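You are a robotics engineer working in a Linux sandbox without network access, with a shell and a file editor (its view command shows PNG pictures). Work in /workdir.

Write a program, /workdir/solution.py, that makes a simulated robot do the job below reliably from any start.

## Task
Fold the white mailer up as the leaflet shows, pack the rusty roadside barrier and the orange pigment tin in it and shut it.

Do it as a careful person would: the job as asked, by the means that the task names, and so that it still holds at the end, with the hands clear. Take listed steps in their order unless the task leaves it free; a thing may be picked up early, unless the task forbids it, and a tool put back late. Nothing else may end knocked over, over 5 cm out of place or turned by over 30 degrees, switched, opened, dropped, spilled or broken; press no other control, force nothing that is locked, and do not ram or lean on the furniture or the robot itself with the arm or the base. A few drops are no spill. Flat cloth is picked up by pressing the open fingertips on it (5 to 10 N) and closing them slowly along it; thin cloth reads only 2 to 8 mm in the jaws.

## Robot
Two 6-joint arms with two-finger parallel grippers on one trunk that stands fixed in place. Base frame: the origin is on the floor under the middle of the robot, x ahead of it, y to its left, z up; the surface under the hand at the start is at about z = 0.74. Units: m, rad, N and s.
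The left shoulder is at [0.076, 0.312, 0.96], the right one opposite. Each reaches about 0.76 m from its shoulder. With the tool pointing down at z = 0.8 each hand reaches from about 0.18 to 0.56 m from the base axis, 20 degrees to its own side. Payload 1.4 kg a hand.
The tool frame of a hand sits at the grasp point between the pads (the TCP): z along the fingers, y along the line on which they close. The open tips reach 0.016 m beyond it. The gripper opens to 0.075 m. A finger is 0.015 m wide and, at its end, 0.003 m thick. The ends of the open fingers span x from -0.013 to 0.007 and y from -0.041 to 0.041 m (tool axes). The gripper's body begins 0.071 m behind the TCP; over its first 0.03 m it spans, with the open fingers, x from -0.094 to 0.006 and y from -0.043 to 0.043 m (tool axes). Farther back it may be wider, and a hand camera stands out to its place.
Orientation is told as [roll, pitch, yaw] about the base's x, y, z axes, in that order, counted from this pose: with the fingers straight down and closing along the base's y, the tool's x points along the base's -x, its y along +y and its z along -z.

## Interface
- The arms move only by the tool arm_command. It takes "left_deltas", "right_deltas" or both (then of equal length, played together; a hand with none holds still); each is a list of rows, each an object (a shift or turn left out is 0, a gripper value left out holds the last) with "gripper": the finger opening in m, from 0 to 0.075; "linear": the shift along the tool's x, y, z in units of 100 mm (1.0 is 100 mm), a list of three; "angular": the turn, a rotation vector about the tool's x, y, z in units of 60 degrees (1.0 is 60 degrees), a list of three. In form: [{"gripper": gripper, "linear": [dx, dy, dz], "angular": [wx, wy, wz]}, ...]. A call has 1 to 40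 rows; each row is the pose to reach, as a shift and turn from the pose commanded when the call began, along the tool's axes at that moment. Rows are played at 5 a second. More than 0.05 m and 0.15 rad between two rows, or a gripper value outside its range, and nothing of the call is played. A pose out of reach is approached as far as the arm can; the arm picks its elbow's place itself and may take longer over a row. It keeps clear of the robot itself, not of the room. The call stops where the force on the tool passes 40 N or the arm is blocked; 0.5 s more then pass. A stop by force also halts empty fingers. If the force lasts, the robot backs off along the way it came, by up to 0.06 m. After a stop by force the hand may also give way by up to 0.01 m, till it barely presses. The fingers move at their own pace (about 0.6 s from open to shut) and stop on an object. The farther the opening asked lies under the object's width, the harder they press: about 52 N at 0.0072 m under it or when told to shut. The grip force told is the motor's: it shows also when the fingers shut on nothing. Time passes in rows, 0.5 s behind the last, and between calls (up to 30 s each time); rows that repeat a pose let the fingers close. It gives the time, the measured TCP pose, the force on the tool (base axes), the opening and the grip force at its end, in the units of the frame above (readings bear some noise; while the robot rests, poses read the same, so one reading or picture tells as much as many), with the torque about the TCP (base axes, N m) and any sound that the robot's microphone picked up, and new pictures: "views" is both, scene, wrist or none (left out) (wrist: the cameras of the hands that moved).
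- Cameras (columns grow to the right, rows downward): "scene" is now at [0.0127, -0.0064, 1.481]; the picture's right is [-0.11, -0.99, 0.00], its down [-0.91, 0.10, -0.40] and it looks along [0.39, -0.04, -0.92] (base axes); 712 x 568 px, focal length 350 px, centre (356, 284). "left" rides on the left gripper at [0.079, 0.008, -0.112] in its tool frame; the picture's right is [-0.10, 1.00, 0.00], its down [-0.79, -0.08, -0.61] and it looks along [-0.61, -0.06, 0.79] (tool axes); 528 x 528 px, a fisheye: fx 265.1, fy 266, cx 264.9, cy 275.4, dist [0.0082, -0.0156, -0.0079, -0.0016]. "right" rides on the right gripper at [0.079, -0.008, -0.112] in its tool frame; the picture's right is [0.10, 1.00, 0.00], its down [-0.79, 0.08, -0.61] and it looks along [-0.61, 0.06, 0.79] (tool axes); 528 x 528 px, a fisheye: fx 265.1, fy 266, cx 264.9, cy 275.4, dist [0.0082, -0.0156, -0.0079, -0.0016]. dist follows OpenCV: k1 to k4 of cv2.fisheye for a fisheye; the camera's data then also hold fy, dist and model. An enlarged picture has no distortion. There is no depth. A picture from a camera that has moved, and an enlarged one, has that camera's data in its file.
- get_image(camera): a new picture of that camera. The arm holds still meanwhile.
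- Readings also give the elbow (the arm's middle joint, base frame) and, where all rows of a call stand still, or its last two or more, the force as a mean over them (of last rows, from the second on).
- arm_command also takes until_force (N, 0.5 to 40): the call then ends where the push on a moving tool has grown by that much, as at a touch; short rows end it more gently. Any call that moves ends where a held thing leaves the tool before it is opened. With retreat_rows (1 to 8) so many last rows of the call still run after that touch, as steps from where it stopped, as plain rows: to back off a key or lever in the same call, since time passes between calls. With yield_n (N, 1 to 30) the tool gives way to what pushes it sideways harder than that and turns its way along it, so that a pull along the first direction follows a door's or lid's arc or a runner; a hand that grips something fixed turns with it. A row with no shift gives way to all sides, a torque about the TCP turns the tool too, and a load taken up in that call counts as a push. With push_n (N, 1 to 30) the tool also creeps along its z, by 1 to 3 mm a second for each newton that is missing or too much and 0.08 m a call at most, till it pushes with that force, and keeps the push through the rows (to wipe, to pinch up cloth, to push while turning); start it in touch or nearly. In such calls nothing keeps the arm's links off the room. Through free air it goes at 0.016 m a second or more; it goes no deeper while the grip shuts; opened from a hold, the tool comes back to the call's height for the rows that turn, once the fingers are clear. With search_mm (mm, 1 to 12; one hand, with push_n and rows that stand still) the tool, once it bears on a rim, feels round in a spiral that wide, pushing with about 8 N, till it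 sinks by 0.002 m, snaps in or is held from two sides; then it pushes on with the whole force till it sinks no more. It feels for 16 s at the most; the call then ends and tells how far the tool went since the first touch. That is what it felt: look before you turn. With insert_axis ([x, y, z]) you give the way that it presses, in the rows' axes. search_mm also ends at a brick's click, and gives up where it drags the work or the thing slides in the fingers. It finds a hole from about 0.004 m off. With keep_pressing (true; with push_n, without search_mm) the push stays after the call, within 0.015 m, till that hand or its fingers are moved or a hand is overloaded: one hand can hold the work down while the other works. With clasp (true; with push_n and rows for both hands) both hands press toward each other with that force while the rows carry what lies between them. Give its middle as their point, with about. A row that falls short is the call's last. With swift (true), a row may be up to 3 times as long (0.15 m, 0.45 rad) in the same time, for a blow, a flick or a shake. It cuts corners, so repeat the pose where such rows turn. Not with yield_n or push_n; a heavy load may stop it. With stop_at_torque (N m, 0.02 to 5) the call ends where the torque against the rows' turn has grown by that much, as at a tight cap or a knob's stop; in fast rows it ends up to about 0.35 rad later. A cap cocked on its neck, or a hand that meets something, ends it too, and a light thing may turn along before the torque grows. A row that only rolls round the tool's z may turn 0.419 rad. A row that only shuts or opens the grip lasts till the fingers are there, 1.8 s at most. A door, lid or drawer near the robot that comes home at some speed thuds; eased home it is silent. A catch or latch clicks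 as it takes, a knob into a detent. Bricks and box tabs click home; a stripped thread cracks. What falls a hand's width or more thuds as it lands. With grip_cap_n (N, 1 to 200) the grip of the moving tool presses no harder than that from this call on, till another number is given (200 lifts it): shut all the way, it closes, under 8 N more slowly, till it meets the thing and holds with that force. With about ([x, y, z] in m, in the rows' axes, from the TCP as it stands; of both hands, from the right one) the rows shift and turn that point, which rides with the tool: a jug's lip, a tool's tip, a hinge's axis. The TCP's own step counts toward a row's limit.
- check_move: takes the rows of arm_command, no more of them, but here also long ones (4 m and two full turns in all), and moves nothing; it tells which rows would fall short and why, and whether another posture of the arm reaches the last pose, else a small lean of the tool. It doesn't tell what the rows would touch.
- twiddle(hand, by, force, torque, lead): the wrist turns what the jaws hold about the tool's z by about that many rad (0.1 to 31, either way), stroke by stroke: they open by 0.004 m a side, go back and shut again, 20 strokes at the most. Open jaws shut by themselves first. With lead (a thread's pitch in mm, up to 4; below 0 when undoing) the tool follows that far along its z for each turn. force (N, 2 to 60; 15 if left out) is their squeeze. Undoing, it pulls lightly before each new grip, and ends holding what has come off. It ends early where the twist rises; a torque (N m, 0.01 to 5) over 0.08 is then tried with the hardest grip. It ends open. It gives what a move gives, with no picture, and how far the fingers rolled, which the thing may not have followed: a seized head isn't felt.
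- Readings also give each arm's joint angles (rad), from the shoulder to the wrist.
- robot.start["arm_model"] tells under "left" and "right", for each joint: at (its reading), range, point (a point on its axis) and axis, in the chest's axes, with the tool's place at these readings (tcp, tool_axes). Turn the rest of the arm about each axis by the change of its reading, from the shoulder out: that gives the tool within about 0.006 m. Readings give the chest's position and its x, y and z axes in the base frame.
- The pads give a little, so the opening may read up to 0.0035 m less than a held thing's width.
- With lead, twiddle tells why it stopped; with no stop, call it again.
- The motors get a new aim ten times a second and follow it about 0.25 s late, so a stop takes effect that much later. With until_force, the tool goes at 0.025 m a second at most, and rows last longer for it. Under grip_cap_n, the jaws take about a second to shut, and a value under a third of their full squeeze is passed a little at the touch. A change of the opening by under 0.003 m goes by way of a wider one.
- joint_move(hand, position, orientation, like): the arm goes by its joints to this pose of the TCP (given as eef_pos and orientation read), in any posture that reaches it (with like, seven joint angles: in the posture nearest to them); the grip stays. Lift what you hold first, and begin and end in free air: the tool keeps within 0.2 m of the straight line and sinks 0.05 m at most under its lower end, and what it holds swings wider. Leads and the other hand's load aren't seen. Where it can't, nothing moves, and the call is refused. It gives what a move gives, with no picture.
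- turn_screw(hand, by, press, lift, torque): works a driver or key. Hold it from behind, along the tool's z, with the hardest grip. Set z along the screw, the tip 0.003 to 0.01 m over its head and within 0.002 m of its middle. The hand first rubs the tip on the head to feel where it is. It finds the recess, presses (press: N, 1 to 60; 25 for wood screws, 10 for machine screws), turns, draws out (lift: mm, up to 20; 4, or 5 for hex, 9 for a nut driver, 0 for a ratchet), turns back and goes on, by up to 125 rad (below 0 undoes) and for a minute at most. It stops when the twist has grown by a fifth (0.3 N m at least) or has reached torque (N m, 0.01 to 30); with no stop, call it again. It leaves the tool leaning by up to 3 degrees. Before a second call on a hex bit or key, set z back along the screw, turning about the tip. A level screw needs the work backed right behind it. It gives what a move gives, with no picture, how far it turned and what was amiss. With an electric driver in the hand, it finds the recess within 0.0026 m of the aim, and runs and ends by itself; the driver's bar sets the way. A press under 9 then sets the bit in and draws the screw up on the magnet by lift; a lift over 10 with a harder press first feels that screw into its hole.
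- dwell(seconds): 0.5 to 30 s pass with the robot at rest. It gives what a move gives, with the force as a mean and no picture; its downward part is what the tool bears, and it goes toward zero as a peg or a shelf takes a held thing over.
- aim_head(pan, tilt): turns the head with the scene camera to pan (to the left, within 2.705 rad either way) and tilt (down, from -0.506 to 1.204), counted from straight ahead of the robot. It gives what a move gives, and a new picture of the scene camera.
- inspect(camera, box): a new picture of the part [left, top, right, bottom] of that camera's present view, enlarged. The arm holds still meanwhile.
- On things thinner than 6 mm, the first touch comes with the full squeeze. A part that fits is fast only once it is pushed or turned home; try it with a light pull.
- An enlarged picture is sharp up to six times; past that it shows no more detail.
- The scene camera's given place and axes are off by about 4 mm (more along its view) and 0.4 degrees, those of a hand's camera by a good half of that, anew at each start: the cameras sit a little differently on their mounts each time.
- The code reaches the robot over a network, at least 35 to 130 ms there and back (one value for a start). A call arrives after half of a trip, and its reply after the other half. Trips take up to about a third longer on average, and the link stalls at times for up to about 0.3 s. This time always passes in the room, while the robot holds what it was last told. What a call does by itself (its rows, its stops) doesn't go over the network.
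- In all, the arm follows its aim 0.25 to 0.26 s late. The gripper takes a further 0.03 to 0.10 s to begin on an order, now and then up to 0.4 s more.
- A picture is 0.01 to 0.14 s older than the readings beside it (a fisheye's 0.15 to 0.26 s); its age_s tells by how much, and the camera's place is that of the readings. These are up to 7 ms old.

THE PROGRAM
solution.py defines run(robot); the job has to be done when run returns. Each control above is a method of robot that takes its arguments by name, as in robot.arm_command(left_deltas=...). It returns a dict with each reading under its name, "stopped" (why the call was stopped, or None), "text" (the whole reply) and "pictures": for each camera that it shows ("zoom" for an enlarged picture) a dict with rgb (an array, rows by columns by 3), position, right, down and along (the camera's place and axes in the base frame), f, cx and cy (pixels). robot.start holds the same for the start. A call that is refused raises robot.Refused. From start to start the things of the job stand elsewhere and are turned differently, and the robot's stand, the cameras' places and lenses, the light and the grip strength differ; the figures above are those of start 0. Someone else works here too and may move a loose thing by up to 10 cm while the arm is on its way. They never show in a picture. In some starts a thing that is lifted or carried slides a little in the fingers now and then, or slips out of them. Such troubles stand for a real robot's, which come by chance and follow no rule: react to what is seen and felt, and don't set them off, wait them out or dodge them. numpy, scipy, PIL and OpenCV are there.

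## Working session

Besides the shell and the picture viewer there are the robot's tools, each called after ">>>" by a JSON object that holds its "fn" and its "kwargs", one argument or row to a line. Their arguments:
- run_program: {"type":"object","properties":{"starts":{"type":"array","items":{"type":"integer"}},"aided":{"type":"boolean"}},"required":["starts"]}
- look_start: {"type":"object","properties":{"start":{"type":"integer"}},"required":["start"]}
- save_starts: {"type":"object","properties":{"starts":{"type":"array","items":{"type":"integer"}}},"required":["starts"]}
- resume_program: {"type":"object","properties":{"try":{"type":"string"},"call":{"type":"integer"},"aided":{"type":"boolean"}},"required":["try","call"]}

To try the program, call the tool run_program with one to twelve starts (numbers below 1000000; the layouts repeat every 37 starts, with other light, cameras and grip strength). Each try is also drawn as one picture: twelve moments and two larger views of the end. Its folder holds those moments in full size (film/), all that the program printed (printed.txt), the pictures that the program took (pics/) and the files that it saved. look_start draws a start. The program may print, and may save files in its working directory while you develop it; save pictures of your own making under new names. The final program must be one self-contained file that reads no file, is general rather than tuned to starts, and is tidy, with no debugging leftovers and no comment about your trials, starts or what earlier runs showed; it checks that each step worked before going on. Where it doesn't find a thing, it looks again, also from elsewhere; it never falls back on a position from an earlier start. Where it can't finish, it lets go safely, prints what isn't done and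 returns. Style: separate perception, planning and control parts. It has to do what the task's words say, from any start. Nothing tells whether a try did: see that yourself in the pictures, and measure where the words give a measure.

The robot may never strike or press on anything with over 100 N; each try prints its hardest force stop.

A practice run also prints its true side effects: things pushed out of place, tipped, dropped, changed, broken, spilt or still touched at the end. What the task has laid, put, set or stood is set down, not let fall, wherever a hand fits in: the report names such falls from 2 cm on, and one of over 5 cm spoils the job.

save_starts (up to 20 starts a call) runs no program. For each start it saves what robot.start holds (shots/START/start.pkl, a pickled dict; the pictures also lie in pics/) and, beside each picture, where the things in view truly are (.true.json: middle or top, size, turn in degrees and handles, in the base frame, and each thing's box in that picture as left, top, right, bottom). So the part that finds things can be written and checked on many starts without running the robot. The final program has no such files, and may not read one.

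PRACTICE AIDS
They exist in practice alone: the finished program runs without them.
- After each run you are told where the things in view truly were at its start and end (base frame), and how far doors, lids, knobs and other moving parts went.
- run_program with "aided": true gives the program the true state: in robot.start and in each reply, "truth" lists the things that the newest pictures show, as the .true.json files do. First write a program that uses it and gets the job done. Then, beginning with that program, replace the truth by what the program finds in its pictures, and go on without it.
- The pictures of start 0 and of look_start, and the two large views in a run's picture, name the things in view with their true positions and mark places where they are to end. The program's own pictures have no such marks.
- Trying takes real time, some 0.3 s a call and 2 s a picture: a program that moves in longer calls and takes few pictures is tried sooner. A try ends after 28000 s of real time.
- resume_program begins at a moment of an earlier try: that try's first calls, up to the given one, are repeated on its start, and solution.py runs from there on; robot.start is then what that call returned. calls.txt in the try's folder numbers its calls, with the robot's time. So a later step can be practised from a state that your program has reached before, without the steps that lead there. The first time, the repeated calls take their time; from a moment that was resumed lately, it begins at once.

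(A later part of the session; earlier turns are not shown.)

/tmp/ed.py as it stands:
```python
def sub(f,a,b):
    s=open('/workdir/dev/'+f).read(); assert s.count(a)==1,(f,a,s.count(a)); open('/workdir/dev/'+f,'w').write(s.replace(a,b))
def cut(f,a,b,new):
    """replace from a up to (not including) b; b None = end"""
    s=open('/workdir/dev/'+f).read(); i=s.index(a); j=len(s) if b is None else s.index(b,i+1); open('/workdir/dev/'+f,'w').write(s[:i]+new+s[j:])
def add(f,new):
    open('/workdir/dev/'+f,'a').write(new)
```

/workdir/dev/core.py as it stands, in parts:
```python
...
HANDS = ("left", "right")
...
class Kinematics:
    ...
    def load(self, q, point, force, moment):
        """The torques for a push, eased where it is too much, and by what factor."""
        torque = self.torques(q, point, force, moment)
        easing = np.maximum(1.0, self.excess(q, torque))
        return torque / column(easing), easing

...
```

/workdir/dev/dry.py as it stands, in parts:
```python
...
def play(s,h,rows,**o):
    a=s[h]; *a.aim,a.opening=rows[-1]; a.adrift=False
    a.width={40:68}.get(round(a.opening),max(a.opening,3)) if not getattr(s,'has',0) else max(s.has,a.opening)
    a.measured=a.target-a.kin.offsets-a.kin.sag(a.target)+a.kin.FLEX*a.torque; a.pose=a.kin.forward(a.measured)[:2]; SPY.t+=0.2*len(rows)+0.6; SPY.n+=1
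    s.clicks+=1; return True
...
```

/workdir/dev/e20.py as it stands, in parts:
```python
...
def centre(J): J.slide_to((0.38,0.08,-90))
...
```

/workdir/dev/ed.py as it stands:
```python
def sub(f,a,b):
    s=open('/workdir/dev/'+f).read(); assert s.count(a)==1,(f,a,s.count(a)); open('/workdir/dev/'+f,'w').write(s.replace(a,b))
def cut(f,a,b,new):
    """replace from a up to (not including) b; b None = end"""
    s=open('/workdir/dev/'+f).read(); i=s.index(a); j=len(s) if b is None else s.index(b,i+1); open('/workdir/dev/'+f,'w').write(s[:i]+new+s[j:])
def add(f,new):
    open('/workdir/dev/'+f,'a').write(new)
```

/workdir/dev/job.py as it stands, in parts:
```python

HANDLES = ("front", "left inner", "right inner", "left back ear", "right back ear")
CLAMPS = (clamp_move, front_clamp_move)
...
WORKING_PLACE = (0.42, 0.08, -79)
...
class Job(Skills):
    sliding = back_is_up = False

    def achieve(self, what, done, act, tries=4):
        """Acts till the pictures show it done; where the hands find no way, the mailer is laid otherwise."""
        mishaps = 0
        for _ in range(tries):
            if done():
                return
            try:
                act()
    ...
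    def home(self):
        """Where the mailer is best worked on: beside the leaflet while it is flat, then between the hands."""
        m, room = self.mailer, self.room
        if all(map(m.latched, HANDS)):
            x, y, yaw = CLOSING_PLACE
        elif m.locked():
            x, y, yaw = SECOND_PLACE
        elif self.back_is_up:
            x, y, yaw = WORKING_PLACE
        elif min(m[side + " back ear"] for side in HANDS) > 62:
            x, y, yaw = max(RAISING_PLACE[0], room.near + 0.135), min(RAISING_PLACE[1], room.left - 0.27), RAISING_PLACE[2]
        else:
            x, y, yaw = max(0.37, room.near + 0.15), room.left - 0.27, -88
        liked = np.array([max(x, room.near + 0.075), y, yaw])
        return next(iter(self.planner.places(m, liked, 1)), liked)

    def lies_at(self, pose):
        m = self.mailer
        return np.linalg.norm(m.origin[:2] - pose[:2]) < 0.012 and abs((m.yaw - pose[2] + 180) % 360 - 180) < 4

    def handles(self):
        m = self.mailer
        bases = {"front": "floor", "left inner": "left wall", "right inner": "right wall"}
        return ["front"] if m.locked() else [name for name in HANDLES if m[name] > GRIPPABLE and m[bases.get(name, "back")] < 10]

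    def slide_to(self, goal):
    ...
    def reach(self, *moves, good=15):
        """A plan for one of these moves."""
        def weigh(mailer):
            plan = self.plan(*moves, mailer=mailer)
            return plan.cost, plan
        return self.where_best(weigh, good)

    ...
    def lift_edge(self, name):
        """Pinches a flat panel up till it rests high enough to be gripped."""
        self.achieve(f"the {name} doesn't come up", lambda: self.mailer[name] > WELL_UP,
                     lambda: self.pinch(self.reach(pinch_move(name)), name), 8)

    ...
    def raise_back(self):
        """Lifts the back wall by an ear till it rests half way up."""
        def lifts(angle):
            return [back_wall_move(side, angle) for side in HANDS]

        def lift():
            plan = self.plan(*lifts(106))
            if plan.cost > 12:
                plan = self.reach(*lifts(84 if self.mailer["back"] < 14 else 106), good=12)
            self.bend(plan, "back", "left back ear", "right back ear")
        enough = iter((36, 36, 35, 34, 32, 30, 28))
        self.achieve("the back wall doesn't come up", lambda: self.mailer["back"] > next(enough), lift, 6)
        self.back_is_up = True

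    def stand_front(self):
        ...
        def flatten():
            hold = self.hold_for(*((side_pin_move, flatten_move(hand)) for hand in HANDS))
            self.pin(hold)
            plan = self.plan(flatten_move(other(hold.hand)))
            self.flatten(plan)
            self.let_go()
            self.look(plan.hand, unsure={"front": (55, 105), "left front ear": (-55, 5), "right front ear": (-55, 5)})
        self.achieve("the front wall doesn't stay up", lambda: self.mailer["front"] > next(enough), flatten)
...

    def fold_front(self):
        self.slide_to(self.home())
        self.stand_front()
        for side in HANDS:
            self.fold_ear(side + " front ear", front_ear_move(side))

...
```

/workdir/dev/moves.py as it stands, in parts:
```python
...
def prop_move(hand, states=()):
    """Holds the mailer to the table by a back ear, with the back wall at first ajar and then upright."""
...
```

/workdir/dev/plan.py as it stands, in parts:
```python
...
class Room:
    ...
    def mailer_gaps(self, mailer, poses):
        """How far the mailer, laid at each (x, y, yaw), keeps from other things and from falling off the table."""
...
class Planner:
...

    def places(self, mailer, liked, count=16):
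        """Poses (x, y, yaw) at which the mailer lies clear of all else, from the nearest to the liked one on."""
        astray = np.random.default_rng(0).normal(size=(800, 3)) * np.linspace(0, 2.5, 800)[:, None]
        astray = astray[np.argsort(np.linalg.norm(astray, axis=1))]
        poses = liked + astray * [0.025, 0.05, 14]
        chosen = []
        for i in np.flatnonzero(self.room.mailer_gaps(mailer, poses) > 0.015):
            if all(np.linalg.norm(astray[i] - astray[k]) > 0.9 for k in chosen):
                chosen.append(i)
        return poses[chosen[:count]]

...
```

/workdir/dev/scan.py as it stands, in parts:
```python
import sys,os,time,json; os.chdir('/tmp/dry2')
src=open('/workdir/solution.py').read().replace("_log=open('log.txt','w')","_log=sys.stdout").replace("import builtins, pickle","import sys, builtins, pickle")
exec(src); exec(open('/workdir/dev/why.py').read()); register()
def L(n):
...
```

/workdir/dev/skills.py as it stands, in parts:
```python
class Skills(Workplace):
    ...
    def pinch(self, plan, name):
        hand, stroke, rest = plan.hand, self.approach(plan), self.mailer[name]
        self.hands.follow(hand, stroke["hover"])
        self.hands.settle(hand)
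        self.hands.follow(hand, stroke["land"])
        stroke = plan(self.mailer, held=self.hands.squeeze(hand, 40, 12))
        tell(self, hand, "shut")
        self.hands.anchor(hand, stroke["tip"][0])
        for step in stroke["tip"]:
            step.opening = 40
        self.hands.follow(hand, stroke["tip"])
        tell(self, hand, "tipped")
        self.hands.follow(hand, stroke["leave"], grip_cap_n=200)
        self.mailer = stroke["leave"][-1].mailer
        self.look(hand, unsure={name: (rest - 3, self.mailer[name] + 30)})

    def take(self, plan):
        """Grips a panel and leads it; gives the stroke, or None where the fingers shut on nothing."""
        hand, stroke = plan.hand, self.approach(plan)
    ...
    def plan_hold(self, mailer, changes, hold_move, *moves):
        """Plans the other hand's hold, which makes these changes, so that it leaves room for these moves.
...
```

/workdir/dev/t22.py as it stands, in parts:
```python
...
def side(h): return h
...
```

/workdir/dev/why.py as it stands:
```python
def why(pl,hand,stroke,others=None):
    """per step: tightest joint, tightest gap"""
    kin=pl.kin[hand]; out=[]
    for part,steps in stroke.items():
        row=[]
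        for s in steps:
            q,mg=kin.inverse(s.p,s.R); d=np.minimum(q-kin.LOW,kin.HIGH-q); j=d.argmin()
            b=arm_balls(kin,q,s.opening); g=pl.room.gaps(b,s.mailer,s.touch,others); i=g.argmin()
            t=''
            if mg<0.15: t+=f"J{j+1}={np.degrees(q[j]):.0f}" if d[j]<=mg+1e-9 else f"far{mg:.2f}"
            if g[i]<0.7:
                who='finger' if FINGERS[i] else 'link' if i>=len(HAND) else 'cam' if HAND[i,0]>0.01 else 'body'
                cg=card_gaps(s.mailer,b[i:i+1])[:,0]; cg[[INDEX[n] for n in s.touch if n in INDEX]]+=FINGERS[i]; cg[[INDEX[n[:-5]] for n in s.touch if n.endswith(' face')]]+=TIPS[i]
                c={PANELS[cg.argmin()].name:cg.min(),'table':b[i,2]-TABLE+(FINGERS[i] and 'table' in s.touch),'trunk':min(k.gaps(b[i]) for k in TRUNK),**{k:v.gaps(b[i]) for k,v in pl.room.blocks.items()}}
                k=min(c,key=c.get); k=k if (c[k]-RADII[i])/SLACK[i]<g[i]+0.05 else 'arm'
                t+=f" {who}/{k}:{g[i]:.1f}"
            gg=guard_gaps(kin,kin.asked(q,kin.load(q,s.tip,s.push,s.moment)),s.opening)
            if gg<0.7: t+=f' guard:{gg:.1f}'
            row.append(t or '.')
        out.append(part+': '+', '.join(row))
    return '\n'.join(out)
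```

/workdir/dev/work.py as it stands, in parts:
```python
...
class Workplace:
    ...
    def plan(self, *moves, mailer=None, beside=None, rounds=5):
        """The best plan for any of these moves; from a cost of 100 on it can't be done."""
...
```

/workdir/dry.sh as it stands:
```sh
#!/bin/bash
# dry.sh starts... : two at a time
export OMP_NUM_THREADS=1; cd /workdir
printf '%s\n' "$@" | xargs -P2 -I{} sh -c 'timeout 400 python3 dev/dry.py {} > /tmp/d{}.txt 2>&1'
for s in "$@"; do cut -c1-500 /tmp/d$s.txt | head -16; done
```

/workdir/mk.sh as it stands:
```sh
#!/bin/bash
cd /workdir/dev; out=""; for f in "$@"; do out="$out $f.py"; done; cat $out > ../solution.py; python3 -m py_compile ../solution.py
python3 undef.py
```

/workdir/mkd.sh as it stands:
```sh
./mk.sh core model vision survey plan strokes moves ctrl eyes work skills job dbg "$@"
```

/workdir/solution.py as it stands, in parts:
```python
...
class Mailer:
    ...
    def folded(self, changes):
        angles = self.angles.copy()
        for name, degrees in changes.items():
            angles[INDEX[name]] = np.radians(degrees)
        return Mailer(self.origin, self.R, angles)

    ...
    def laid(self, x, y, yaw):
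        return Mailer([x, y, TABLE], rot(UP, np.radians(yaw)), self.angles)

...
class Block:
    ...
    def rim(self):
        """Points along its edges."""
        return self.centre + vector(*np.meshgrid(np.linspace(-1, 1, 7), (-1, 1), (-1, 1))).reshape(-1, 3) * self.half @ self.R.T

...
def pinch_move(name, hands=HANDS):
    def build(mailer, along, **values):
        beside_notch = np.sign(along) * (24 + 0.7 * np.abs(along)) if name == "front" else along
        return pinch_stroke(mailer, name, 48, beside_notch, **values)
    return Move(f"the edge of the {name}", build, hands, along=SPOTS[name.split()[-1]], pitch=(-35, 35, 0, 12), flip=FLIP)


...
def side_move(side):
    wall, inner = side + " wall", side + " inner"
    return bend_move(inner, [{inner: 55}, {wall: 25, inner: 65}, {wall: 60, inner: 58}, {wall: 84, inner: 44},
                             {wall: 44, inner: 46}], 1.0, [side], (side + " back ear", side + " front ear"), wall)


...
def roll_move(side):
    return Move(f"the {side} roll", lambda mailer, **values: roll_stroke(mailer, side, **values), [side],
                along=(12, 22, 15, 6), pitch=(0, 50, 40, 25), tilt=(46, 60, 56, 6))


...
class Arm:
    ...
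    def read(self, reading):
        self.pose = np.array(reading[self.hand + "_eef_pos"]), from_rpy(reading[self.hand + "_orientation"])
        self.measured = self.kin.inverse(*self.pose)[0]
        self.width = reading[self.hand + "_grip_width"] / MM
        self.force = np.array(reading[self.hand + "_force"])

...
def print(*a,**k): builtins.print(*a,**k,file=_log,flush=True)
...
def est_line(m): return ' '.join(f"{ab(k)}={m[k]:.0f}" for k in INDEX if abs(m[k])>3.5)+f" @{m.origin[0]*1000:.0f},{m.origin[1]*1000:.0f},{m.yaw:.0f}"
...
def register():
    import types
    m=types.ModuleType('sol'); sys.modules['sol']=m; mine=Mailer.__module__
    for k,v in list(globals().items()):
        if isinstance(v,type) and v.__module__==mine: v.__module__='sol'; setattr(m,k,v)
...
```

```bash
cd /workdir && cat dev/ctrl.py dev/dbg.py dev/e27.py
```

```text
class Arm:
    """What is known of one arm: its errors, its last command and the true angles that this aims at."""

    def __init__(self, hand, reading):
        self.hand, self.kin = hand, Kinematics(hand)
        self.trim, self.drag, self.torque, self.shift = np.zeros(6), np.zeros(6), np.zeros(6), np.zeros(3)
        self.read(reading)
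        self.aim, self.target, self.opening, self.adrift = self.pose, self.angles(), min(self.width, OPEN), True

    def read(self, reading):
        self.pose = np.array(reading[self.hand + "_eef_pos"]), from_rpy(reading[self.hand + "_orientation"])
        self.measured = self.kin.inverse(*self.pose)[0]
        self.width = reading[self.hand + "_grip_width"] / MM
        self.force = np.array(reading[self.hand + "_force"])

    def reoffset(self, offsets):
        self.target, self.kin.offsets = self.target + offsets - self.kin.offsets, offsets

    def angles(self):
        return self.measured + self.kin.offsets + self.kin.sag(self.measured) - self.kin.FLEX * self.torque

    def place(self, tip=(0, 0, 0)):
        p, R = self.kin.forward(self.angles())[:2]
        return p + self.shift + R @ tip * MM

    def lag(self):
        """How far the hand is from where it was to go."""
        return np.linalg.norm(self.kin.forward(self.target)[0] + self.shift - self.place())

    def command(self, q, torque):
        """The pose to ask for, so that the arm comes to rest at q under this load."""
        self.drag = np.clip(self.drag + (q - self.target) / 0.002, -1, 1)
        self.target, self.torque = q, torque
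        return self.kin.forward(self.kin.asked(q, torque) + self.kin.FRICTION * self.drag + self.trim)[:2]

    def goal(self, step):
        q = self.kin.inverse(step.p - self.shift, step.R)[0]
        return q, self.kin.load(q, step.tip, step.push, step.moment)[0], step.opening, step.speed


def bridged(rows):
    """The rows after the first, with more between those that lie too far apart to be played."""
    dense = []
    for (p0, R0, _), (p1, R1, opening) in zip(rows[:-1], rows[1:]):
        turn = rotvec(R1 @ R0.T)
        count = 1 + int(max(np.linalg.norm(p1 - p0) / 0.048, np.linalg.norm(turn) / 0.145))
        dense += [(p0 + share * (p1 - p0), cv2.Rodrigues(share * turn)[0] @ R0, opening)
                  for share in np.arange(1, count + 1) / count]
    return dense


class Hands:
    """Plays steps on the arms."""

    def __init__(self, robot):
        self.robot, self.reply, self.clicks = robot, robot.start, 0
        self.arms = {hand: Arm(hand, robot.start) for hand in HANDS}

    def __getitem__(self, hand):
        return self.arms[hand]

    def play(self, hand, rows, **options):
        """Rows are (position, axes, opening). Tells whether all of them ran."""
        arm = self[hand]
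        rows = bridged([(*arm.aim, arm.opening)] + rows)
        for first in range(0, len(rows), 40):
            part, (p0, R0) = rows[first:first + 40], arm.aim
            options[hand + "_deltas"] = [{"gripper": float(opening * MM), "linear": (R0.T @ (p - p0) * 10).tolist(),
                                          "angular": (rotvec(R0.T @ R) * 3 / np.pi).tolist()} for p, R, opening in part]
            self.reply = self.robot.arm_command(**options)
            self.clicks += self.reply["text"].count("click")
            for each in self.arms.values():
                each.read(self.reply)
            *arm.aim, arm.opening = part[-1]
            if self.reply["stopped"] or "out of reach" in self.reply["text"]:
                arm.torque = np.zeros(6)
                arm.aim, arm.target, arm.adrift = arm.pose, arm.angles(), True
                return False
        return True

    def run(self, hand, goals, **options):
        """Goals are (angles, torques, opening, speed)."""
        arm, rows = self[hand], []
        for q, torque, opening, speed in goals:
            ends = np.array([arm.target + arm.torque / arm.kin.STIFFNESS, q + torque / arm.kin.STIFFNESS])
            p, R = arm.kin.forward(np.linspace(*ends, 9))[:2]
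            shift = 8 * np.linalg.norm(np.diff(p, axis=0), axis=1).max()
            turn = 8 * np.linalg.norm(rotvec(R[1:] @ R[:-1].transpose(0, 2, 1)), axis=1).max()
            count = max(1, int(np.ceil(max(shift / (0.2 * speed), turn / min(0.1, 2 * speed)))))
            legs = zip(np.linspace(arm.target, q, count + 1)[1:], np.linspace(arm.torque, torque, count + 1)[1:])
            rows += [(*arm.command(*leg), opening) for leg in legs]
        return self.play(hand, rows, **options)

    def follow(self, hand, steps, **options):
        return self.run(hand, [self[hand].goal(step) for step in steps], **options)

    def insist(self, hand, steps, together=False, **options):
        """Follows steps that may well be stopped on the way, each to its end, and with less force each time."""
        arm = self[hand]
        if together and self.follow(hand, steps, **options):
            return
        first = np.argmin([np.linalg.norm(step.p - arm.place()) for step in steps]) if together else 0
        for step in steps[first:]:
            q, torque, *rest = arm.goal(step)
            any(self.run(hand, [(q, torque * share, *rest)], **options) for share in (1, 0.92, 0.8))

    def steer(self, hand, steps, within=0.016):
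        """Follows steps in contact, and adds what one falls short by to the next; gives how many were reached."""
        arm = self[hand]
        for reached, step in enumerate(steps):
            done = self.follow(hand, [step])
            tell(JJ, hand, "steer")
            if not done or arm.lag() > within:
                return reached
            arm.trim = np.clip(arm.trim + 0.7 * (arm.target - arm.angles()), -arm.kin.TRIM, arm.kin.TRIM)
        return len(steps)

    def travel(self, hand, way, opening):
        """Goes through free air by these joint angles."""
        arm = self[hand]
        arm.trim = np.zeros(6)
        done = self.run(hand, [(q, np.zeros(6), opening, 0.16) for q in way + way[-1:]])
        if done and (arm.adrift or np.abs(arm.angles() - arm.target).max() > 0.03):
            arm.aim, arm.adrift = arm.kin.forward(arm.measured + arm.kin.FRICTION * arm.drag)[:2], False
            arm.target = arm.angles()
            done = self.run(hand, [(way[-1], np.zeros(6), opening, 0.16)])
        return done

    def settle(self, hand, within=0.001):
        """Works off what the joints' friction leaves of the last move in free air."""
        arm = self[hand]
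        for _ in range(3):
            miss = arm.target - arm.angles()
            if arm.lag() < within:
                break
            off = np.abs(miss) > 0.0012
            arm.trim = arm.trim + 0.8 * np.clip(miss, -0.02, 0.02) * off
            arm.drag = np.where(off, np.clip(arm.drag + 1.2 * np.sign(miss), -1, 1), arm.drag)
            self.play(hand, [(*arm.command(arm.target, arm.torque), arm.opening)])

    def anchor(self, hand, step):
        """Takes a hand that has made contact to be where this step has it."""
        arm = self[hand]
        arm.shift = arm.shift + step.p + step.R @ step.tip - arm.place(step.tip / MM)

    def squeeze(self, hand, opening, force=200):
        """Moves the fingers alone and gives the width that they come to."""
        self.play(hand, [(*self[hand].aim, opening)] * 2, grip_cap_n=force)
        return self[hand].width

np.set_printoptions(precision=3, suppress=True, linewidth=220)
import builtins, pickle, os, time, sys, traceback
from PIL import Image
_log=open('log.txt','w')
def print(*a,**k): builtins.print(*a,**k,file=_log,flush=True)
TR={}
def short(n): return n[13:].replace('outer wall','wall').replace('wall top','top').replace('inner wall','inner').replace('lid wing','wing').replace('tuck flap','flap').replace('front wall','front').replace('back wall','back')
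def ab(n): return n.replace('left ','L').replace('right ','R').replace('front ear','fe').replace('back ear','be').replace(' ','')
class Spy:
    def __init__(s,robot,n=0): s.r=robot; s.n=n; s.start=robot.start; s.Refused=robot.Refused; s.fresh={}; s.t=0; s.upd(robot.start)
    def upd(s,r):
        s.t=r.get('time',s.t)
        for t in r.get('truth',[]):
            k=short(t['name']) if 'now' in t else t['name']; TR[k]=t['now'] if 'now' in t else t; s.fresh[k]=s.n
    def __getattr__(s,name):
        f=getattr(s.r,name)
        def call(**k):
            assert time.time()-T0<LIMIT,'time up'
            r=f(**k); s.n+=1; s.upd(r); open('texts.txt','a').write(f'#{s.n} {name} '+str({a:(len(b) if isinstance(b,list) else b) for a,b in k.items()})+'\n'+str(r.get('text'))+'\n')
            if r.get('stopped'): print(f'   !! call {s.n} stopped:',r['stopped'])
            if 'out of reach' in r.get('text',''): print(f'   !! call {s.n}',[l for l in r['text'].split('\n') if 'out of reach' in l][0][45:])
            if 'heard' in r.get('text',''): print(f'   ~~ call {s.n}',r['text'][r['text'].index('heard'):].split('\n')[0])
            return r
        return call
SPY=JJ=None
def truth_line(m=None):
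    out=[f"{ab(k)}={TR[k]:.0f}{'' if SPY.fresh[k]==SPY.n else '?'}" for k in INDEX if k in TR and abs(TR[k])>1.5]
    t=TR.get('white mailer')
    if t: out.append(f"@{t['centre'][0]*1000:.0f},{t['centre'][1]*1000:.0f},{t['yaw']:.0f}"+(f" z{t['centre'][2]*1000-741:.0f} tilt{t['tilt']}" if t['tilt'] or t['centre'][2]>0.7425 else ''))
    return ' '.join(out)
def est_line(m): return ' '.join(f"{ab(k)}={m[k]:.0f}" for k in INDEX if abs(m[k])>3.5)+f" @{m.origin[0]*1000:.0f},{m.origin[1]*1000:.0f},{m.yaw:.0f}"
def diff_line(m):
    t=TR.get('white mailer')
    if not t: return ''
    return 'true: '+' '.join(f"{ab(k)}={TR[k]:.0f}" for k in INDEX if k in TR and SPY.fresh[k]>=SPY.n-1 and abs(TR[k]-m[k])>3.5)+' '+truth_line().split('@')[-1]
LAST={}
def changes():
    out=[f"{ab(k)}={TR[k]:.0f}" for k in INDEX if k in TR and abs(TR[k]-LAST.get(k,0))>1.5]
    LAST.update({k:TR[k] for k in INDEX if k in TR and abs(TR[k]-LAST.get(k,0))>1.5})
    return ' '.join(out)+' @'+truth_line().split('@')[-1]
def overlay(view,m):
    im=view.rgb.copy(); im[view.blocked]=im[view.blocked]*0.6+[0,0,60]
    panel,place,pix,nor=outline_in(view,m.frames)
    if len(pix):
      off,f=find_edges(view,pix,nor,3)
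      for p,o,ff in zip(pix,off,f): cv2.circle(im,tuple(np.round(p*16).astype(int).tolist()),16,(0,200,0) if ff and abs(o)<1.5 else (255,0,0),-1,cv2.LINE_AA,4)
    return im
def tell(J,h,tag):
    a=J.hands[h]; m=J.mailer; R=a.kin.forward(a.angles())[1]
    loc=lambda p:np.round((p-m.origin)@m.R*1000).astype(int).tolist()
    e=(a.place()-a.kin.forward(a.target)[0]-a.shift)@m.R*1000
    print(f"  [{SPY.n}] {tag} {h[0].upper()} tip{loc(a.place(TIP))} err{np.round(e).astype(int).tolist()} w={a.width:.1f} F{np.round(a.force@m.R).astype(int).tolist()} |",changes())
def snap(J,h=None,scene=True):
    if h: J.eyes.wrist(h)
    if scene: J.eyes.close_up(rim_of(J.mailer))
def instrument(cls):
    track=Eyes.track
    def track2(s,m,views,*aa):
        pickle.dump((m,[{**v.__dict__,'tones':None} for v in views],aa,{k:TR[k] for k in TR if SPY.fresh[k]>=SPY.n-2}),open(f'look{SPY.n:03}.pkl','wb'))
        r=m2,ag,ex=track(s,m,views,*aa); ims=[overlay(v,m2) for v in views]; H=max(i.shape[0] for i in ims)
        Image.fromarray(np.hstack([np.pad(i,((0,H-i.shape[0]),(0,0),(0,0))) for i in ims])).save(f'ov{SPY.n:03}.jpg',quality=88)
        print(f"  [{SPY.n}] look {ag.sum():.0f}/{ex.sum():.0f}",est_line(m2),'|',diff_line(m2))
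        return r
    Eyes.track=track2
    fa=cls.find_again
    def fa2(s): print('  !! ASTRAY',(['']*3+traceback.format_exc().strip().split('\n'))[-3].strip()[-60:]); ASTRAYS.append(1); assert len(ASTRAYS)<=RECOVER; return fa(s)
    cls.find_again=fa2
    choose=Planner.choose
    def choose2(s,hand,build,ranges,*a,**k):
        c,v=choose(s,hand,build,ranges,*a,**k)
        s.count=getattr(s,'count',0)+1
        return c,v
    Planner.choose=choose2
    app=cls.set_out
    def app2(s,*plans):
        for plan in plans: print(f"  plan({s.planner.count}) {plan.move.what} {plan.hand[0].upper()} {plan.cost:.1f}",' '.join(f'{k}={x:.0f}' for k,x in plan.values.items())); s.planner.count=0
        return app(s,*plans)
    cls.set_out=app2
def checkpoint(J,name):
    r=J.hands.robot; rep=J.hands.reply; J.hands.robot=J.eyes.robot=None; J.hands.reply={k:v for k,v in rep.items() if k!='pictures'}
    pickle.dump((J,SPY.n,dict(TR)),open(f'cp_{name}.pkl','wb')); J.hands.robot=J.eyes.robot=r
    print(f'== {name} call {SPY.n} t={SPY.t:.0f} real={time.time()-T0:.0f}')
T0=time.time()
def begin(robot,cls):
    """new job, or the one of /workdir/resume.txt when resumed"""
    global SPY
    if robot.start.get('time',0)>0.5:
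        path=open('/workdir/resume.txt').read().strip(); J,n,tr=pickle.load(open(path,'rb'))
        SPY=Spy(robot,n); TR.update(tr); SPY.fresh={k:0 for k in TR}; J.hands.robot=J.eyes.robot=SPY; J.__class__=cls; J.__dict__.setdefault('unsure',{}); J.hands.__dict__.setdefault('clicks',0)
        return J,path.split('cp_')[-1][:-4]
    SPY=Spy(robot); return cls(SPY),None
def stages(robot,cls,todo,until=None):
    register(); instrument(cls); J,done=begin(robot,cls); globals()['JJ']=J; names=[n for n,_ in todo]
    try:
        for n,f in todo[names.index(done)+1 if done else 0:]:
            print('>>',n); f(J); checkpoint(J,n)
            if n==until: break
    except Exception: print(traceback.format_exc()[-900:])
def register():
    import types
    m=types.ModuleType('sol'); sys.modules['sol']=m; mine=Mailer.__module__
    for k,v in list(globals().items()):
        if isinstance(v,type) and v.__module__==mine: v.__module__='sol'; setattr(m,k,v)
def cal(J):
    s=J.calibrate(); print(len(s),'sights',[(h,np.degrees(J.eyes.errors[h][:6]).round(1),(J.eyes.errors[h][6:9]*1000).round(1)) for h in HANDS],J.eyes.head_error*1000)
    J.look()
def sur(J):
    J.survey(); r=J.room; print(np.round([r.near,r.far,r.right,r.left],3),est_line(J.mailer),{k:(b.centre.round(3).tolist(),round(np.degrees(b.yaw))) for k,b in J.room.blocks.items()})
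EACH=False; RECOVER=6; ASTRAYS=[]; LIMIT=4500
EACH=False; RECOVER=7
def goods(J):
    print('  ',{k:(b.centre.round(3).tolist(),round(np.degrees(b.yaw))) for k,b in J.room.blocks.items() if k in GOODS},[(np.round(TR[k]['centre'],3).tolist(),TR[k]['yaw'],TR[k].get('tilt')) for k in ('rusty roadside barrier','orange pigment tin') if k in TR])
STAGES=[('sur',sur),('cal',cal),('aside',lambda J:(J.clear_table(),goods(J))),('edges',lambda J:J.lift_edges(HANDLES)),('ends',Job.fold_ends),('front',Job.fold_front),
  ('right',lambda J:J.fold_side('right')),('left',lambda J:J.fold_side('left')),('pack',lambda J:(J.pack_goods(),goods(J))),('wings',Job.fold_wings),('shut',Job.shut),('end',lambda J:(J.clear_hands(),J.look()))]
def run(robot):
    stages(robot,Job,STAGES)
```

```bash
cd /workdir && cat > /tmp/p.py <<'EOF'
from ed import *
sub('why.py','kin.load(q,s.tip,s.push,s.moment))','kin.load(q,s.tip,s.push,s.moment)[0])')
sub('dry.py',"a.width={40:68}.get(round(a.opening),max(a.opening,3))","a.width={40:68,5:10}.get(round(a.opening),max(a.opening,3))")
EOF
PYTHONPATH=dev python3 /tmp/p.py; ./mkd.sh e27; cat dev/core.py; time ./dry.sh 7 2
```

```text
import copy

import numpy as np
import cv2
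from scipy.optimize import least_squares
from scipy.spatial.transform import Rotation

DOWN = np.diag([-1.0, 1.0, -1.0])
UP = np.array([0.0, 0.0, 1.0])
HANDS = ("left", "right")
MM = 0.001
TABLE = 0.74
OPEN = 75.0
FLIP = (-1, 1)


def unit(v):
    v = np.asarray(v, float)
    return v / np.linalg.norm(v, axis=-1, keepdims=True)


def column(v):
    return np.asarray(v, float)[..., None]


def vector(*parts):
    return np.stack(np.broadcast_arrays(*parts), -1).astype(float)


def sind(degrees):
    return np.sin(np.radians(degrees))


def cosd(degrees):
    return np.cos(np.radians(degrees))


def turned(R, v):
    return np.einsum("...ij,...j->...i", R, v)


def rot(axis, angle):
    return cv2.Rodrigues(unit(axis) * float(angle))[0]


def rotvec(R):
    return Rotation.from_matrix(R).as_rotvec()


def from_rpy(rpy):
    return Rotation.from_euler("xyz", rpy).as_matrix() @ DOWN


def to_rpy(R):
    return Rotation.from_matrix(R @ DOWN).as_euler("xyz")


def tool_frame(z, y):
    z = unit(z)
    y = unit(y - z * np.sum(y * z, -1, keepdims=True))
    return np.stack(np.broadcast_arrays(np.cross(y, z), y, z), -1)


class Kinematics:
    """One arm in closed form. Its angles are swing, shoulder, elbow, wrist pitch, wrist yaw and roll."""

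    UPPER, FORE, FORE_BEND, WRIST = 0.264, np.hypot(0.245, 0.06), np.arctan2(0.06, 0.245), 0.074
    SHOULDER = np.array([0.02, 0.96])
    TCP = np.array([0.044, 0.0, 0.1663])
    LOW = np.radians([-145, -88, 2, -88, -88, -118])
    HIGH = np.radians([145, 118, 175, 88, 88, 118])
    STIFFNESS = np.array([80.0, 80.0, 80.0, 10.0, 10.0, 10.0])
    FLEX = np.array([0.0, 0.0, 0.0, 0.012, 0.012, 0.012])
    TRIM = np.array([0.015, 0.015, 0.015, 0.07, 0.05, 0.03])
    FRICTION = np.radians([0.08, 0.42, 0.33, 0.18, 0.2, 0.22])

    def __init__(self, hand):
        self.side = 1 if hand == "left" else -1
        self.base = np.array([0.06, 0.3 * self.side, 0.0])
        self.offsets = np.zeros(6)

    def from_reading(self, angles):
        swing, shoulder, _, elbow, pitch, yaw, roll = angles
        return np.array([-self.side * swing, shoulder, elbow, pitch, self.side * (yaw - np.pi / 2), -self.side * roll])

    def forward(self, q):
        """The TCP, the tool's axes, and a point and the axis of each joint."""
        q = np.asarray(q, float)[..., None]
        swing, shoulder, elbow, pitch, yaw, roll = (q[..., i, :] for i in range(6))
        ahead = np.cos(swing) * [1, 0, 0] + np.sin(swing) * [0, 1, 0]
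        across = ahead[..., [1, 0, 2]] * [-1, 1, 0]

        def dipped(angle):
            return ahead * np.cos(angle) - UP * np.sin(angle)
        fore = shoulder + elbow - np.pi / 2
        link, back = dipped(fore + pitch), dipped(fore + pitch - np.pi / 2)
        points = [self.base + 0 * ahead, self.base + ahead * self.SHOULDER[0] + UP * self.SHOULDER[1]]
        points.append(points[-1] + self.UPPER * dipped(shoulder - np.pi / 2))
        points.append(points[-1] + self.FORE * dipped(fore - self.FORE_BEND))
        points += [points[-1] + self.WRIST * link] * 2
        z, aside = link * np.cos(yaw) + across * np.sin(yaw), across * np.cos(yaw) - link * np.sin(yaw)
        R = np.stack([aside * np.sin(roll) - back * np.cos(roll), aside * np.cos(roll) + back * np.sin(roll), z], -1)
        axes = [UP + 0 * ahead, across, across, across, back, z]
        return points[-1] + R @ self.TCP, R, np.stack(points, -2), np.stack(axes, -2)

    def inverse(self, p, R):
        """The angles for a pose, and how far (rad) they keep from the limits; below 0 it is out of reach."""
        wrist = p - R @ self.TCP - self.base
        swing = np.arctan2(wrist[..., 1], wrist[..., 0])
        ahead = np.stack([np.cos(swing), np.sin(swing), 0 * swing], -1)
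        z = R[..., 2]
        yaw = np.arcsin(np.clip(np.sum(z * np.cross(UP, ahead), -1), -1, 1))
        dip = (np.arctan2(-z[..., 2], np.sum(z * ahead, -1)) + np.pi / 2) % (2 * np.pi) - np.pi / 2
        back = ahead * np.sin(dip)[..., None] + UP * np.cos(dip)[..., None]
        roll = np.arctan2(-np.sum(np.cross(z, back) * R[..., 0], -1), -np.sum(back * R[..., 0], -1))
        out = np.hypot(wrist[..., 0], wrist[..., 1]) - self.WRIST * np.cos(dip) - self.SHOULDER[0]
        rise = wrist[..., 2] + self.WRIST * np.sin(dip) - self.SHOULDER[1]
        span = np.hypot(out, rise)
        bend = np.arccos(np.clip((span ** 2 - self.UPPER ** 2 - self.FORE ** 2) / (2 * self.UPPER * self.FORE), -1, 1))
        shoulder = np.arctan2(out, rise) - np.arctan2(self.FORE * np.sin(bend), self.UPPER + self.FORE * np.cos(bend))
        elbow = bend + self.FORE_BEND
        q = np.stack([swing, shoulder, elbow, dip - (shoulder + elbow - np.pi / 2), yaw, roll], -1)
        margin = np.minimum(self.margin(q), self.margin(q - self.offsets))
        return q, np.minimum(margin, (self.UPPER + self.FORE - 0.004 - span) * 6)

    def margin(self, q):
        return np.minimum(q - self.LOW, self.HIGH - q).min(-1)

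    def torques(self, q, point, force, moment=(0, 0, 0)):
        """What a force at a point of the tool (tool axes, from the TCP) and a moment do to each joint."""
        p, R, points, axes = self.forward(q)
        levers = np.cross(axes, (p + turned(R, point))[..., None, :] - points)
        return turned(levers, np.asarray(force, float)) + turned(axes, np.asarray(moment, float))

    def excess(self, q, torque):
        """How many times farther these torques would leave the tool behind its aim than the robot puts up with."""
        p, _, points, axes = self.forward(q)
        turns = column(torque / self.STIFFNESS) * axes
        shift = np.sum(np.cross(turns, p[..., None, :] - points), -2)
        return np.maximum(np.linalg.norm(turns.sum(-2), axis=-1) / 0.36, np.linalg.norm(shift, axis=-1) / 0.118)

    def load(self, q, point, force, moment):
        """The torques for a push, eased where it is too much, and by what factor."""
        torque = self.torques(q, point, force, moment)
        easing = np.maximum(1.0, self.excess(q, torque))
        return torque / column(easing), easing

    def sag(self, q):
        return self.FLEX * self.torques(q, np.array([-0.044, 0.0, -0.096]), -8.8 * UP)

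    def asked(self, q, torque=0.0):
        """The angles to ask for, so that the soft joints come to rest at q under this load."""
        return q - self.offsets - self.sag(q - self.offsets) + torque * (1 / self.STIFFNESS + self.FLEX)
#7 table [ 0.2  -0.28  0.57]  @291,370,-86
 aside: barrier:R0 tin:R0 [1s cpu, 44s]
 edges: ^Rback ear:L0 ^Rback ear:L0 ^Lback ear:L0 ^Lback ear:L0 ^Rinner:L0 ^Rinner:L0 >(0.37,0.32,-87) Rinner:L0 ^front:L6 ^front:L5 ^Linner:L3 ^Linner:L1 [17s cpu, 246s]
 ends: Lback ear:L0 Rback ear:L4 >(0.37,0.27,-10) Lback ear:L0 Lback ear:L0 Rback ear:L2 [28s cpu, 320s]
 front: >(0.37,0.09,-94) front:L1 Rinner:R2 floor:R0 front wall:L1 Lfront ear:L0 Rfront ear:L1 [48s cpu, 445s]
 right: floor:L4 Rinner:R2 >(0.37,0.10,-81) front:L0 Lback ear:L6 Rroll:R8 [106s cpu, 539s]
 left: >(0.44,0.03,-95) front:L0 front:R4 Linner:L3 Lroll:L3 [135s cpu, 628s]
 pack: >(0.38,0.03,-102) front:L0 barrier:R2 tin:R2 [139s cpu, 701s]
 wings: Lwing:L2 Rwing:R0 front:R0 Lwing:L1 front:L0 Rwing:R6 [144s cpu, 810s]
 shut: flap:R1 >(0.36,0.03,-109) front:L0 back wall:R0 flap:L0 lid:L0 [159s cpu, 917s]
 end: [159s cpu, 922s]
#2 table [ 0.27 -0.48  0.42]  @426,180,-42
 aside: tin:R0 [1s cpu, 24s]
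 edges: ^front:L0 ^front:L0 ^Linner:L3 ^Linner:L2 ^Lback ear:L6 ^Lback ear:L6 ^Rback ear:L13 ^Rback ear:L13 >(0.42,0.15,-87) front:L0 ^Rinner:L6 ^Rinner:L6 [19s cpu, 259s]
 ends: Lback ear:L2 Rback ear:L7 >(0.40,0.15,-26) front:L0 Lback ear:L0 Lback ear:L7 [28s cpu, 339s]
 front: >(0.42,0.08,-79) front:L0 floor:R1 front wall:L0 Lfront ear:L0 Rfront ear:R3 [35s cpu, 452s]
 right: floor:L10 Rinner:R1 Lback ear:L0 Rroll:R5 [44s cpu, 543s]
 left: >(0.44,0.03,-96) front:L0 front:R4 Linner:L3 Lroll:L3 [76s cpu, 631s]
 pack: >(0.38,0.03,-102) front:L0 barrier:R1 tin:R1 [83s cpu, 706s]
 wings: Lwing:L2 Rwing:R0 front:R0 Lwing:L1 front:L0 Rwing:R0 [90s cpu, 813s]
 shut: flap:R2 back wall:R0 flap:L0 lid:L0 [96s cpu, 888s]
 end: [96s cpu, 893s]
real	2m40.221s
user	3m55.980s
sys	0m17.395s
```

```bash
cd /workdir && export OMP_NUM_THREADS=1 && (python3 dev/scan.py "rroll" "((0.34,0.37,0.40,0.43,0.46),(0.02,0.08,0.14,0.2,0.26),(-105,-92,-79,-66,-53,-40))" > /tmp/s1.txt & python3 dev/scan.py "prop" "((0.34,0.37,0.40,0.43,0.46),(0.02,0.08,0.14,0.2,0.26),(-105,-92,-79,-66,-53,-40))" > /tmp/s2.txt; wait); cat /tmp/s1.txt /tmp/s2.txt
```

```text
rroll columns y (0.02, 0.08, 0.14, 0.2, 0.26) blocks yaw (-105, -92, -79, -66, -53, -40)
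0.34  .  .  .  .  . |  .  .  .  .  . |  .  .  . 15 13 |  9  7  6  7  7 |  3  5  6  7  8 |  4  5  7  8  9
0.37  .  .  .  .  . |  .  . 13 11 10 |  8  6  6  6  7 |  3  5  6  7  8 |  4  6  7  8  9 |  5  6  7  9 10
0.4  .  9  6  8  . |  5  4  4  5  7 |  3  4  5  6  7 |  4  5  6  8  9 |  5  6  7  8  9 |  6  7  8  9 16
0.43  1  1  2  4  . |  2  3  4  6 12 |  4  5  6  7  9 |  5  6  7  8 10 |  6  7  8  9 12 |  7  8  9 16  .
0.46  1  2  3  6  . |  4  4  5  6  . |  5  6  7  8 14 |  6  7  8  9 15 |  7  8  9  9  . | 13 15  .  .  .
prop columns y (0.02, 0.08, 0.14, 0.2, 0.26) blocks yaw (-105, -92, -79, -66, -53, -40)
0.34  0  1  0  0  0 |  8  .  .  .  . |  .  .  .  .  . |  .  .  .  .  . |  .  .  .  .  . |  .  .  .  .  .
0.37  0  0  0  0  0 |  0  0  1  1  0 |  5  7 10  8  7 | 10  .  .  .  . |  .  .  .  .  . |  6  8  .  .  .
0.4  0  0  0  0  0 |  0  0  0  0  0 |  0  0  0  0  0 |  1  1  2  2  2 |  1  1  3  3  5 |  0  0  1  2  3
0.43  1  1  0  0  0 |  0  0  0  0  0 |  0  0  0  0  0 |  0  0  0  0  0 |  0  0  0  0  0 |  0  0  0  0  0
0.46  1  1  1  1  1 |  1  1  0  0  0 |  0  0  0  0  0 |  0  0  0  0  0 |  0  0  0  0  0 |  0  0  0  0  0
```

```bash
cd /workdir && cat > /tmp/p.py <<'EOF'
from ed import *
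sub('plan.py','def places(self, mailer, liked, count=16):','def places(self, mailer, liked, count=16, leeway=(0.025, 0.05, 14)):')
sub('plan.py','poses = liked + astray * [0.025, 0.05, 14]','poses = liked + astray * leeway')
sub('job.py',"return next(iter(self.planner.places(m, liked, 1)), liked)","return next(iter(self.planner.places(m, liked, 1, (0.01, 0.06, 14) if self.back_is_up else (0.025, 0.05, 14))), liked)")
sub('job.py',"self.pinch(self.reach(pinch_move(name)), name), 8)","self.pinch(self.reach(pinch_move(name), good=7), name), 8)")
sub('skills.py',"""self.mailer[name] + 30)})
""","""self.mailer[name] + 30)})
        if self.mailer[name] < rest + 3:
            raise Astray
""")
EOF
PYTHONPATH=dev python3 /tmp/p.py; ./mkd.sh e27; cat > /tmp/t1.py <<'EOF'
import sys,os,time,json,glob; os.chdir('/tmp')
src=open('/workdir/solution.py').read().replace("_log=open('log.txt','w')","_log=sys.stdout").replace("import builtins, pickle","import sys, builtins, pickle")
exec(src); register()
for f in sorted(glob.glob('/workdir/runs/063_start*/cp_ends.pkl')):
    J=pickle.load(open(f,'rb'))[0]; J.planner.random=np.random.default_rng(1); J.holding=None
    h=J.home(); m=J.mailer.laid(*h).folded({'front':82,'left front ear':77,'right front ear':77,'left back ear':77,'right back ear':77})
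    t=time.time(); J.mailer=m
    c0=J.plan_hold(m,{},pin_move,side_move('right'))[0]
    m=m.folded({'right wall':30,'right inner':47})
    c=J.plan_hold(m,{'back':89},prop_move,roll_move('right'))[0]
    print(f.split('/')[-2],h.round(3),round(m['back']),'side',round(c0),'roll',round(c),'gap',J.room.mailer_gaps(m,h).round(3),'leaflet',J.room.blocks['leaflet'].centre.round(2),round(time.time()-t))
EOF
python3 /tmp/t1.py
```

```text
063_start1 [  0.424   0.176 -73.878] 38 side 1 roll 7 gap 0.018 leaflet [ 0.66 -0.15  0.85] 8
063_start13 [  0.421   0.099 -73.822] 39 side 4 roll 6 gap 0.021 leaflet [ 0.69 -0.23  0.85] 8
063_start16 [  0.414   0.31  -76.301] 39 side 643 roll 126 gap 0.053 leaflet [ 0.66 -0.07  0.85] 5
063_start19 [  0.405   0.084 -90.903] 39 side 3 roll 3 gap 0.019 leaflet [ 0.72 -0.03  0.85] 6
063_start4 [  0.42   0.08 -79.  ] 39 side 4 roll 5 gap 0.052 leaflet [ 0.78 -0.12  0.85] 7
063_start6 [  0.412   0.256 -83.888] 40 side 398 roll 8 gap 0.025 leaflet [ 0.66 -0.14  0.85] 6
063_start7 [  0.414   0.31  -76.301] 39 side 713 roll 125 gap 0.034 leaflet [ 0.65 -0.05  0.85] 5
063_start8 [  0.42   0.08 -79.  ] 39 side 7 roll 5 gap 0.085 leaflet [ 0.82 -0.17  0.85] 7
```

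```bash
cd /workdir && cat > /tmp/p.py <<'EOF'
from ed import *
sub('job.py',"    sliding = back_is_up = False\n","    sliding, rolling_place = False, None\n")
sub('job.py',"""        elif self.back_is_up:
            x, y, yaw = WORKING_PLACE
""","""        elif self.rolling_place is not None:
            x, y, yaw = self.rolling_place
""")
sub('job.py',"return next(iter(self.planner.places(m, liked, 1, (0.01, 0.06, 14) if self.back_is_up else (0.025, 0.05, 14))), liked)","return next(iter(self.planner.places(m, liked, 1)), liked)")
sub('job.py',"        self.back_is_up = True\n","")
sub('job.py',"""    def lies_at(self, pose):""",'''    def choose_rolling_place(self):
        """Of the free places, that where the hands get best at the first side."""
        ready = self.mailer.folded({"front": 82, **{f"{side} {end} ear": 77 for side in HANDS for end in ("front", "back")}})
        lifted = {"right wall": 30, "right inner": 47}
        tasks = (prop_move("left"), lifted), (side_move("right"), {}), (roll_move("right"), {**lifted, "back": 89})
        best = 100, np.array(WORKING_PLACE)
        for pose in self.planner.places(self.mailer, best[1], 30, (0.016, 0.04, 10)):
            cost = 0
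            for move, changes in tasks:
                if cost < best[0] > 10:
                    cost += self.plan(move, mailer=ready.laid(*pose).folded(changes), rounds=3).cost
            if 0 < cost < best[0] - 1:
                best = cost, pose
        self.rolling_place = best[1]

    def lies_at(self, pose):''')
sub('job.py',"""    def fold_front(self):
        self.slide_to(self.home())""","""    def fold_front(self):
        self.choose_rolling_place()
        self.slide_to(self.home())""")
EOF
PYTHONPATH=dev python3 /tmp/p.py; ./mkd.sh e27; sed -i 's/h=J.home(); /t0=time.time(); J.choose_rolling_place(); print(round(time.time()-t0),end="s "); h=J.home(); /' /tmp/t1.py; python3 /tmp/t1.py
```

```text
2s 063_start1 [  0.412   0.164 -70.534] 38 side 2 roll 7 gap 0.016 leaflet [ 0.66 -0.15  0.85] 7
2s 063_start13 [  0.424   0.094 -73.014] 39 side 5 roll 6 gap 0.018 leaflet [ 0.69 -0.23  0.85] 11
3s 063_start16 [   0.367    0.16  -100.225] 39 side 198 roll 134 gap 0.016 leaflet [ 0.66 -0.07  0.85] 6
1s 063_start19 [  0.403   0.083 -85.127] 39 side 3 roll 4 gap 0.016 leaflet [ 0.72 -0.03  0.85] 8
1s 063_start4 [  0.42   0.08 -79.  ] 39 side 8 roll 5 gap 0.052 leaflet [ 0.78 -0.12  0.85] 8
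5s 063_start6 [  0.339   0.061 -89.206] 40 side 13 roll 258 gap 0.02 leaflet [ 0.66 -0.14  0.85] 15
1s 063_start7 [  0.331   0.162 -62.758] 39 side 2 roll 147 gap 0.019 leaflet [ 0.65 -0.05  0.85] 20
1s 063_start8 [  0.42   0.08 -79.  ] 39 side 12 roll 5 gap 0.085 leaflet [ 0.82 -0.17  0.85] 7
```

```bash
cd /workdir && cat > /tmp/t2.py <<'EOF'
import sys,os,time,json,glob; os.chdir('/tmp')
src=open('/workdir/solution.py').read().replace("_log=open('log.txt','w')","_log=sys.stdout").replace("import builtins, pickle","import sys, builtins, pickle")
exec(src); exec(open('/workdir/dev/why.py').read()); register()
for s in (6,7,16):
    J=pickle.load(open(f'/workdir/runs/063_start{s}/cp_ends.pkl','rb'))[0]; J.planner.random=np.random.default_rng(1); J.holding=None
    m=J.mailer; b=J.room.blocks['leaflet']; print(s,est_line(m),'leaflet',b.centre,b.half,b.yaw,b.rim().min(0),b.rim().max(0),J.room.left)
    for x in (0.37,0.39,0.41,0.43):
        print(x,' | '.join(' '.join('%3.0f'%(1000*J.room.mailer_gaps(m,np.array([x,y,yaw]))) for y in (0.05,0.1,0.15,0.2,0.25)) for yaw in (-105,-92,-79,-66,-53,-40)))
    ready = m.folded({"front": 82, **{f"{side} {end} ear": 77 for side in HANDS for end in ("front", "back")}})
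    for x in (0.39,0.42):
        print(x,' | '.join(' '.join('%3.0f'%min(999,J.plan(side_move('right'),mailer=ready.laid(x,y,yaw),rounds=3).cost) for y in (0.05,0.1,0.15,0.2,0.25)) for yaw in (-105,-92,-79,-66,-53,-40)))
EOF
python3 /tmp/t2.py
```

```text
6 front=27 back=40 Lbe=75 Linner=49 Rbe=76 Rinner=46 @383,187,-14 leaflet [ 0.66  -0.145  0.849] [0.062 0.25  0.155] 0.0 [ 0.536 -0.395  0.682] [0.783 0.105 1.015] 0.520000000000001
0.37 -15 -11  15  15  22 |  -5  -5  -5   5  35 | -14 -14   7   8  40 | -13  -8  -8  27  42 | -15  -9  14  14  15 | -11 -11 -11  -1  23
0.39 -33 -11  -3  -3   7 | -23 -23 -23   4  17 | -32 -31 -10 -10  34 | -30 -26 -12  22  24 | -32 -21  -4  -4   6 | -28 -28 -28 -12   7
0.41 -51 -21 -21 -21   4 | -41 -41 -38  -1  -1 | -50 -42 -28 -11  33 | -44 -44 -24   4   7 | -50 -28 -22 -22  -2 | -46 -46 -46 -23   2
0.43 -56 -39 -39 -36   4 | -59 -59 -46 -19  -5 | -62 -47 -46 -17  14 | -62 -61 -24 -12 -10 | -57 -40 -40 -40 -11 | -62 -62 -51 -32 -16
0.39   8 149 349 638 796 |   1   1 253 296 351 |   0   1   1   7 150 |   0   0   1   1   5 |   1   1   1   1   1 | 153 151 151 155 151
0.42   3 150 453 543 733 |   1   1 119 292 358 |   0   1   1   8 153 |   0   1   1   1   8 |   2   2   2   2   2 | 723 704 412 393 337
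7 front=48 back=39 Lbe=76 Linner=48 Rbe=76 Rinner=45 @365,257,-8 leaflet [ 0.646 -0.054  0.849] [0.062 0.215 0.155] -0.03292361465725549 [ 0.515 -0.273  0.682] [0.777 0.165 1.015] 0.625000000000001
0.37 -22 -21 -18   8   9 | -15 -13 -12 -10  -2 | -22 -21 -19   1   4 | -20 -19 -14 -13  17 | -22 -21 -17   3   4 | -25 -23 -22 -20 -11
0.39 -40 -39 -17 -10  -9 | -33 -31 -30 -28  -3 | -40 -39 -37 -16 -14 | -38 -36 -32 -19  15 | -40 -39 -27 -15 -14 | -43 -41 -40 -38 -21
0.41 -58 -57 -29 -28 -27 | -51 -49 -48 -44  -9 | -58 -57 -48 -34 -19 | -56 -52 -50 -32  -3 | -58 -57 -35 -33 -32 | -60 -59 -58 -56 -32
0.43 -56 -50 -47 -46 -41 | -62 -61 -62 -52 -25 | -56 -55 -53 -52 -25 | -59 -58 -56 -31 -20 | -58 -60 -52 -51 -50 | -61 -61 -60 -58 -41
0.39  10 173 386 788 937 |   1   1 117 320 382 |   0   1   1   7 146 |   0   0   1   1   4 |   3   2   1   1   1 | 414 538 346 328 295
0.42   2 165 436 662 861 |   1   1  17 312 448 |   0   1   1   8 149 |   1   1   1   1   7 | 146 136 127 120 114 | 681 808 508 465 400
16 front=33 back=39 Lbe=75 Linner=44 Rbe=75 Rtop=-5 Rinner=46 @354,238,-18 leaflet [ 0.664 -0.072  0.849] [0.062 0.215 0.155] -0.013503956351097404 [ 0.537 -0.288  0.682] [0.79  0.145 1.015] 0.5700000000000011
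0.37  -8  -7   0  22  23 |  -1   2   2   3  18 |  -8  -7  -6  16  17 |  -6  -5  -0   0  39 |  -7  -7   1  18  18 |  -8  -7  -7  -6   8
0.39 -26 -25   1   4   5 | -19 -16 -16 -15  15 | -26 -25 -23  -2  -1 | -24 -21 -18  -4  29 | -25 -25 -14  -0   0 | -26 -25 -25 -24  -7
0.41 -44 -42 -15 -14 -13 | -37 -34 -34 -29   7 | -44 -43 -31 -20  -3 | -42 -37 -36 -14  10 | -43 -43 -19 -18 -18 | -44 -43 -43 -41 -13
0.43 -62 -49 -33 -32 -27 | -53 -52 -52 -35 -11 | -61 -61 -40 -38  -6 | -60 -55 -51 -14  -8 | -61 -50 -37 -36 -34 | -62 -61 -61 -44 -27
0.39   7 121 234 512 647 |   0   1   9 158 323 |   0   0   1   5 141 |   0   0   1   1   3 |   1   1   1   1   1 | 163 157 156 154 143
0.42   2  12 223 428 573 |   0   1   9 266 323 |   0   1   1   4 137 |   0   0   1   1   5 |   2   2   2   2   2 | 676 458 412 377 331
```

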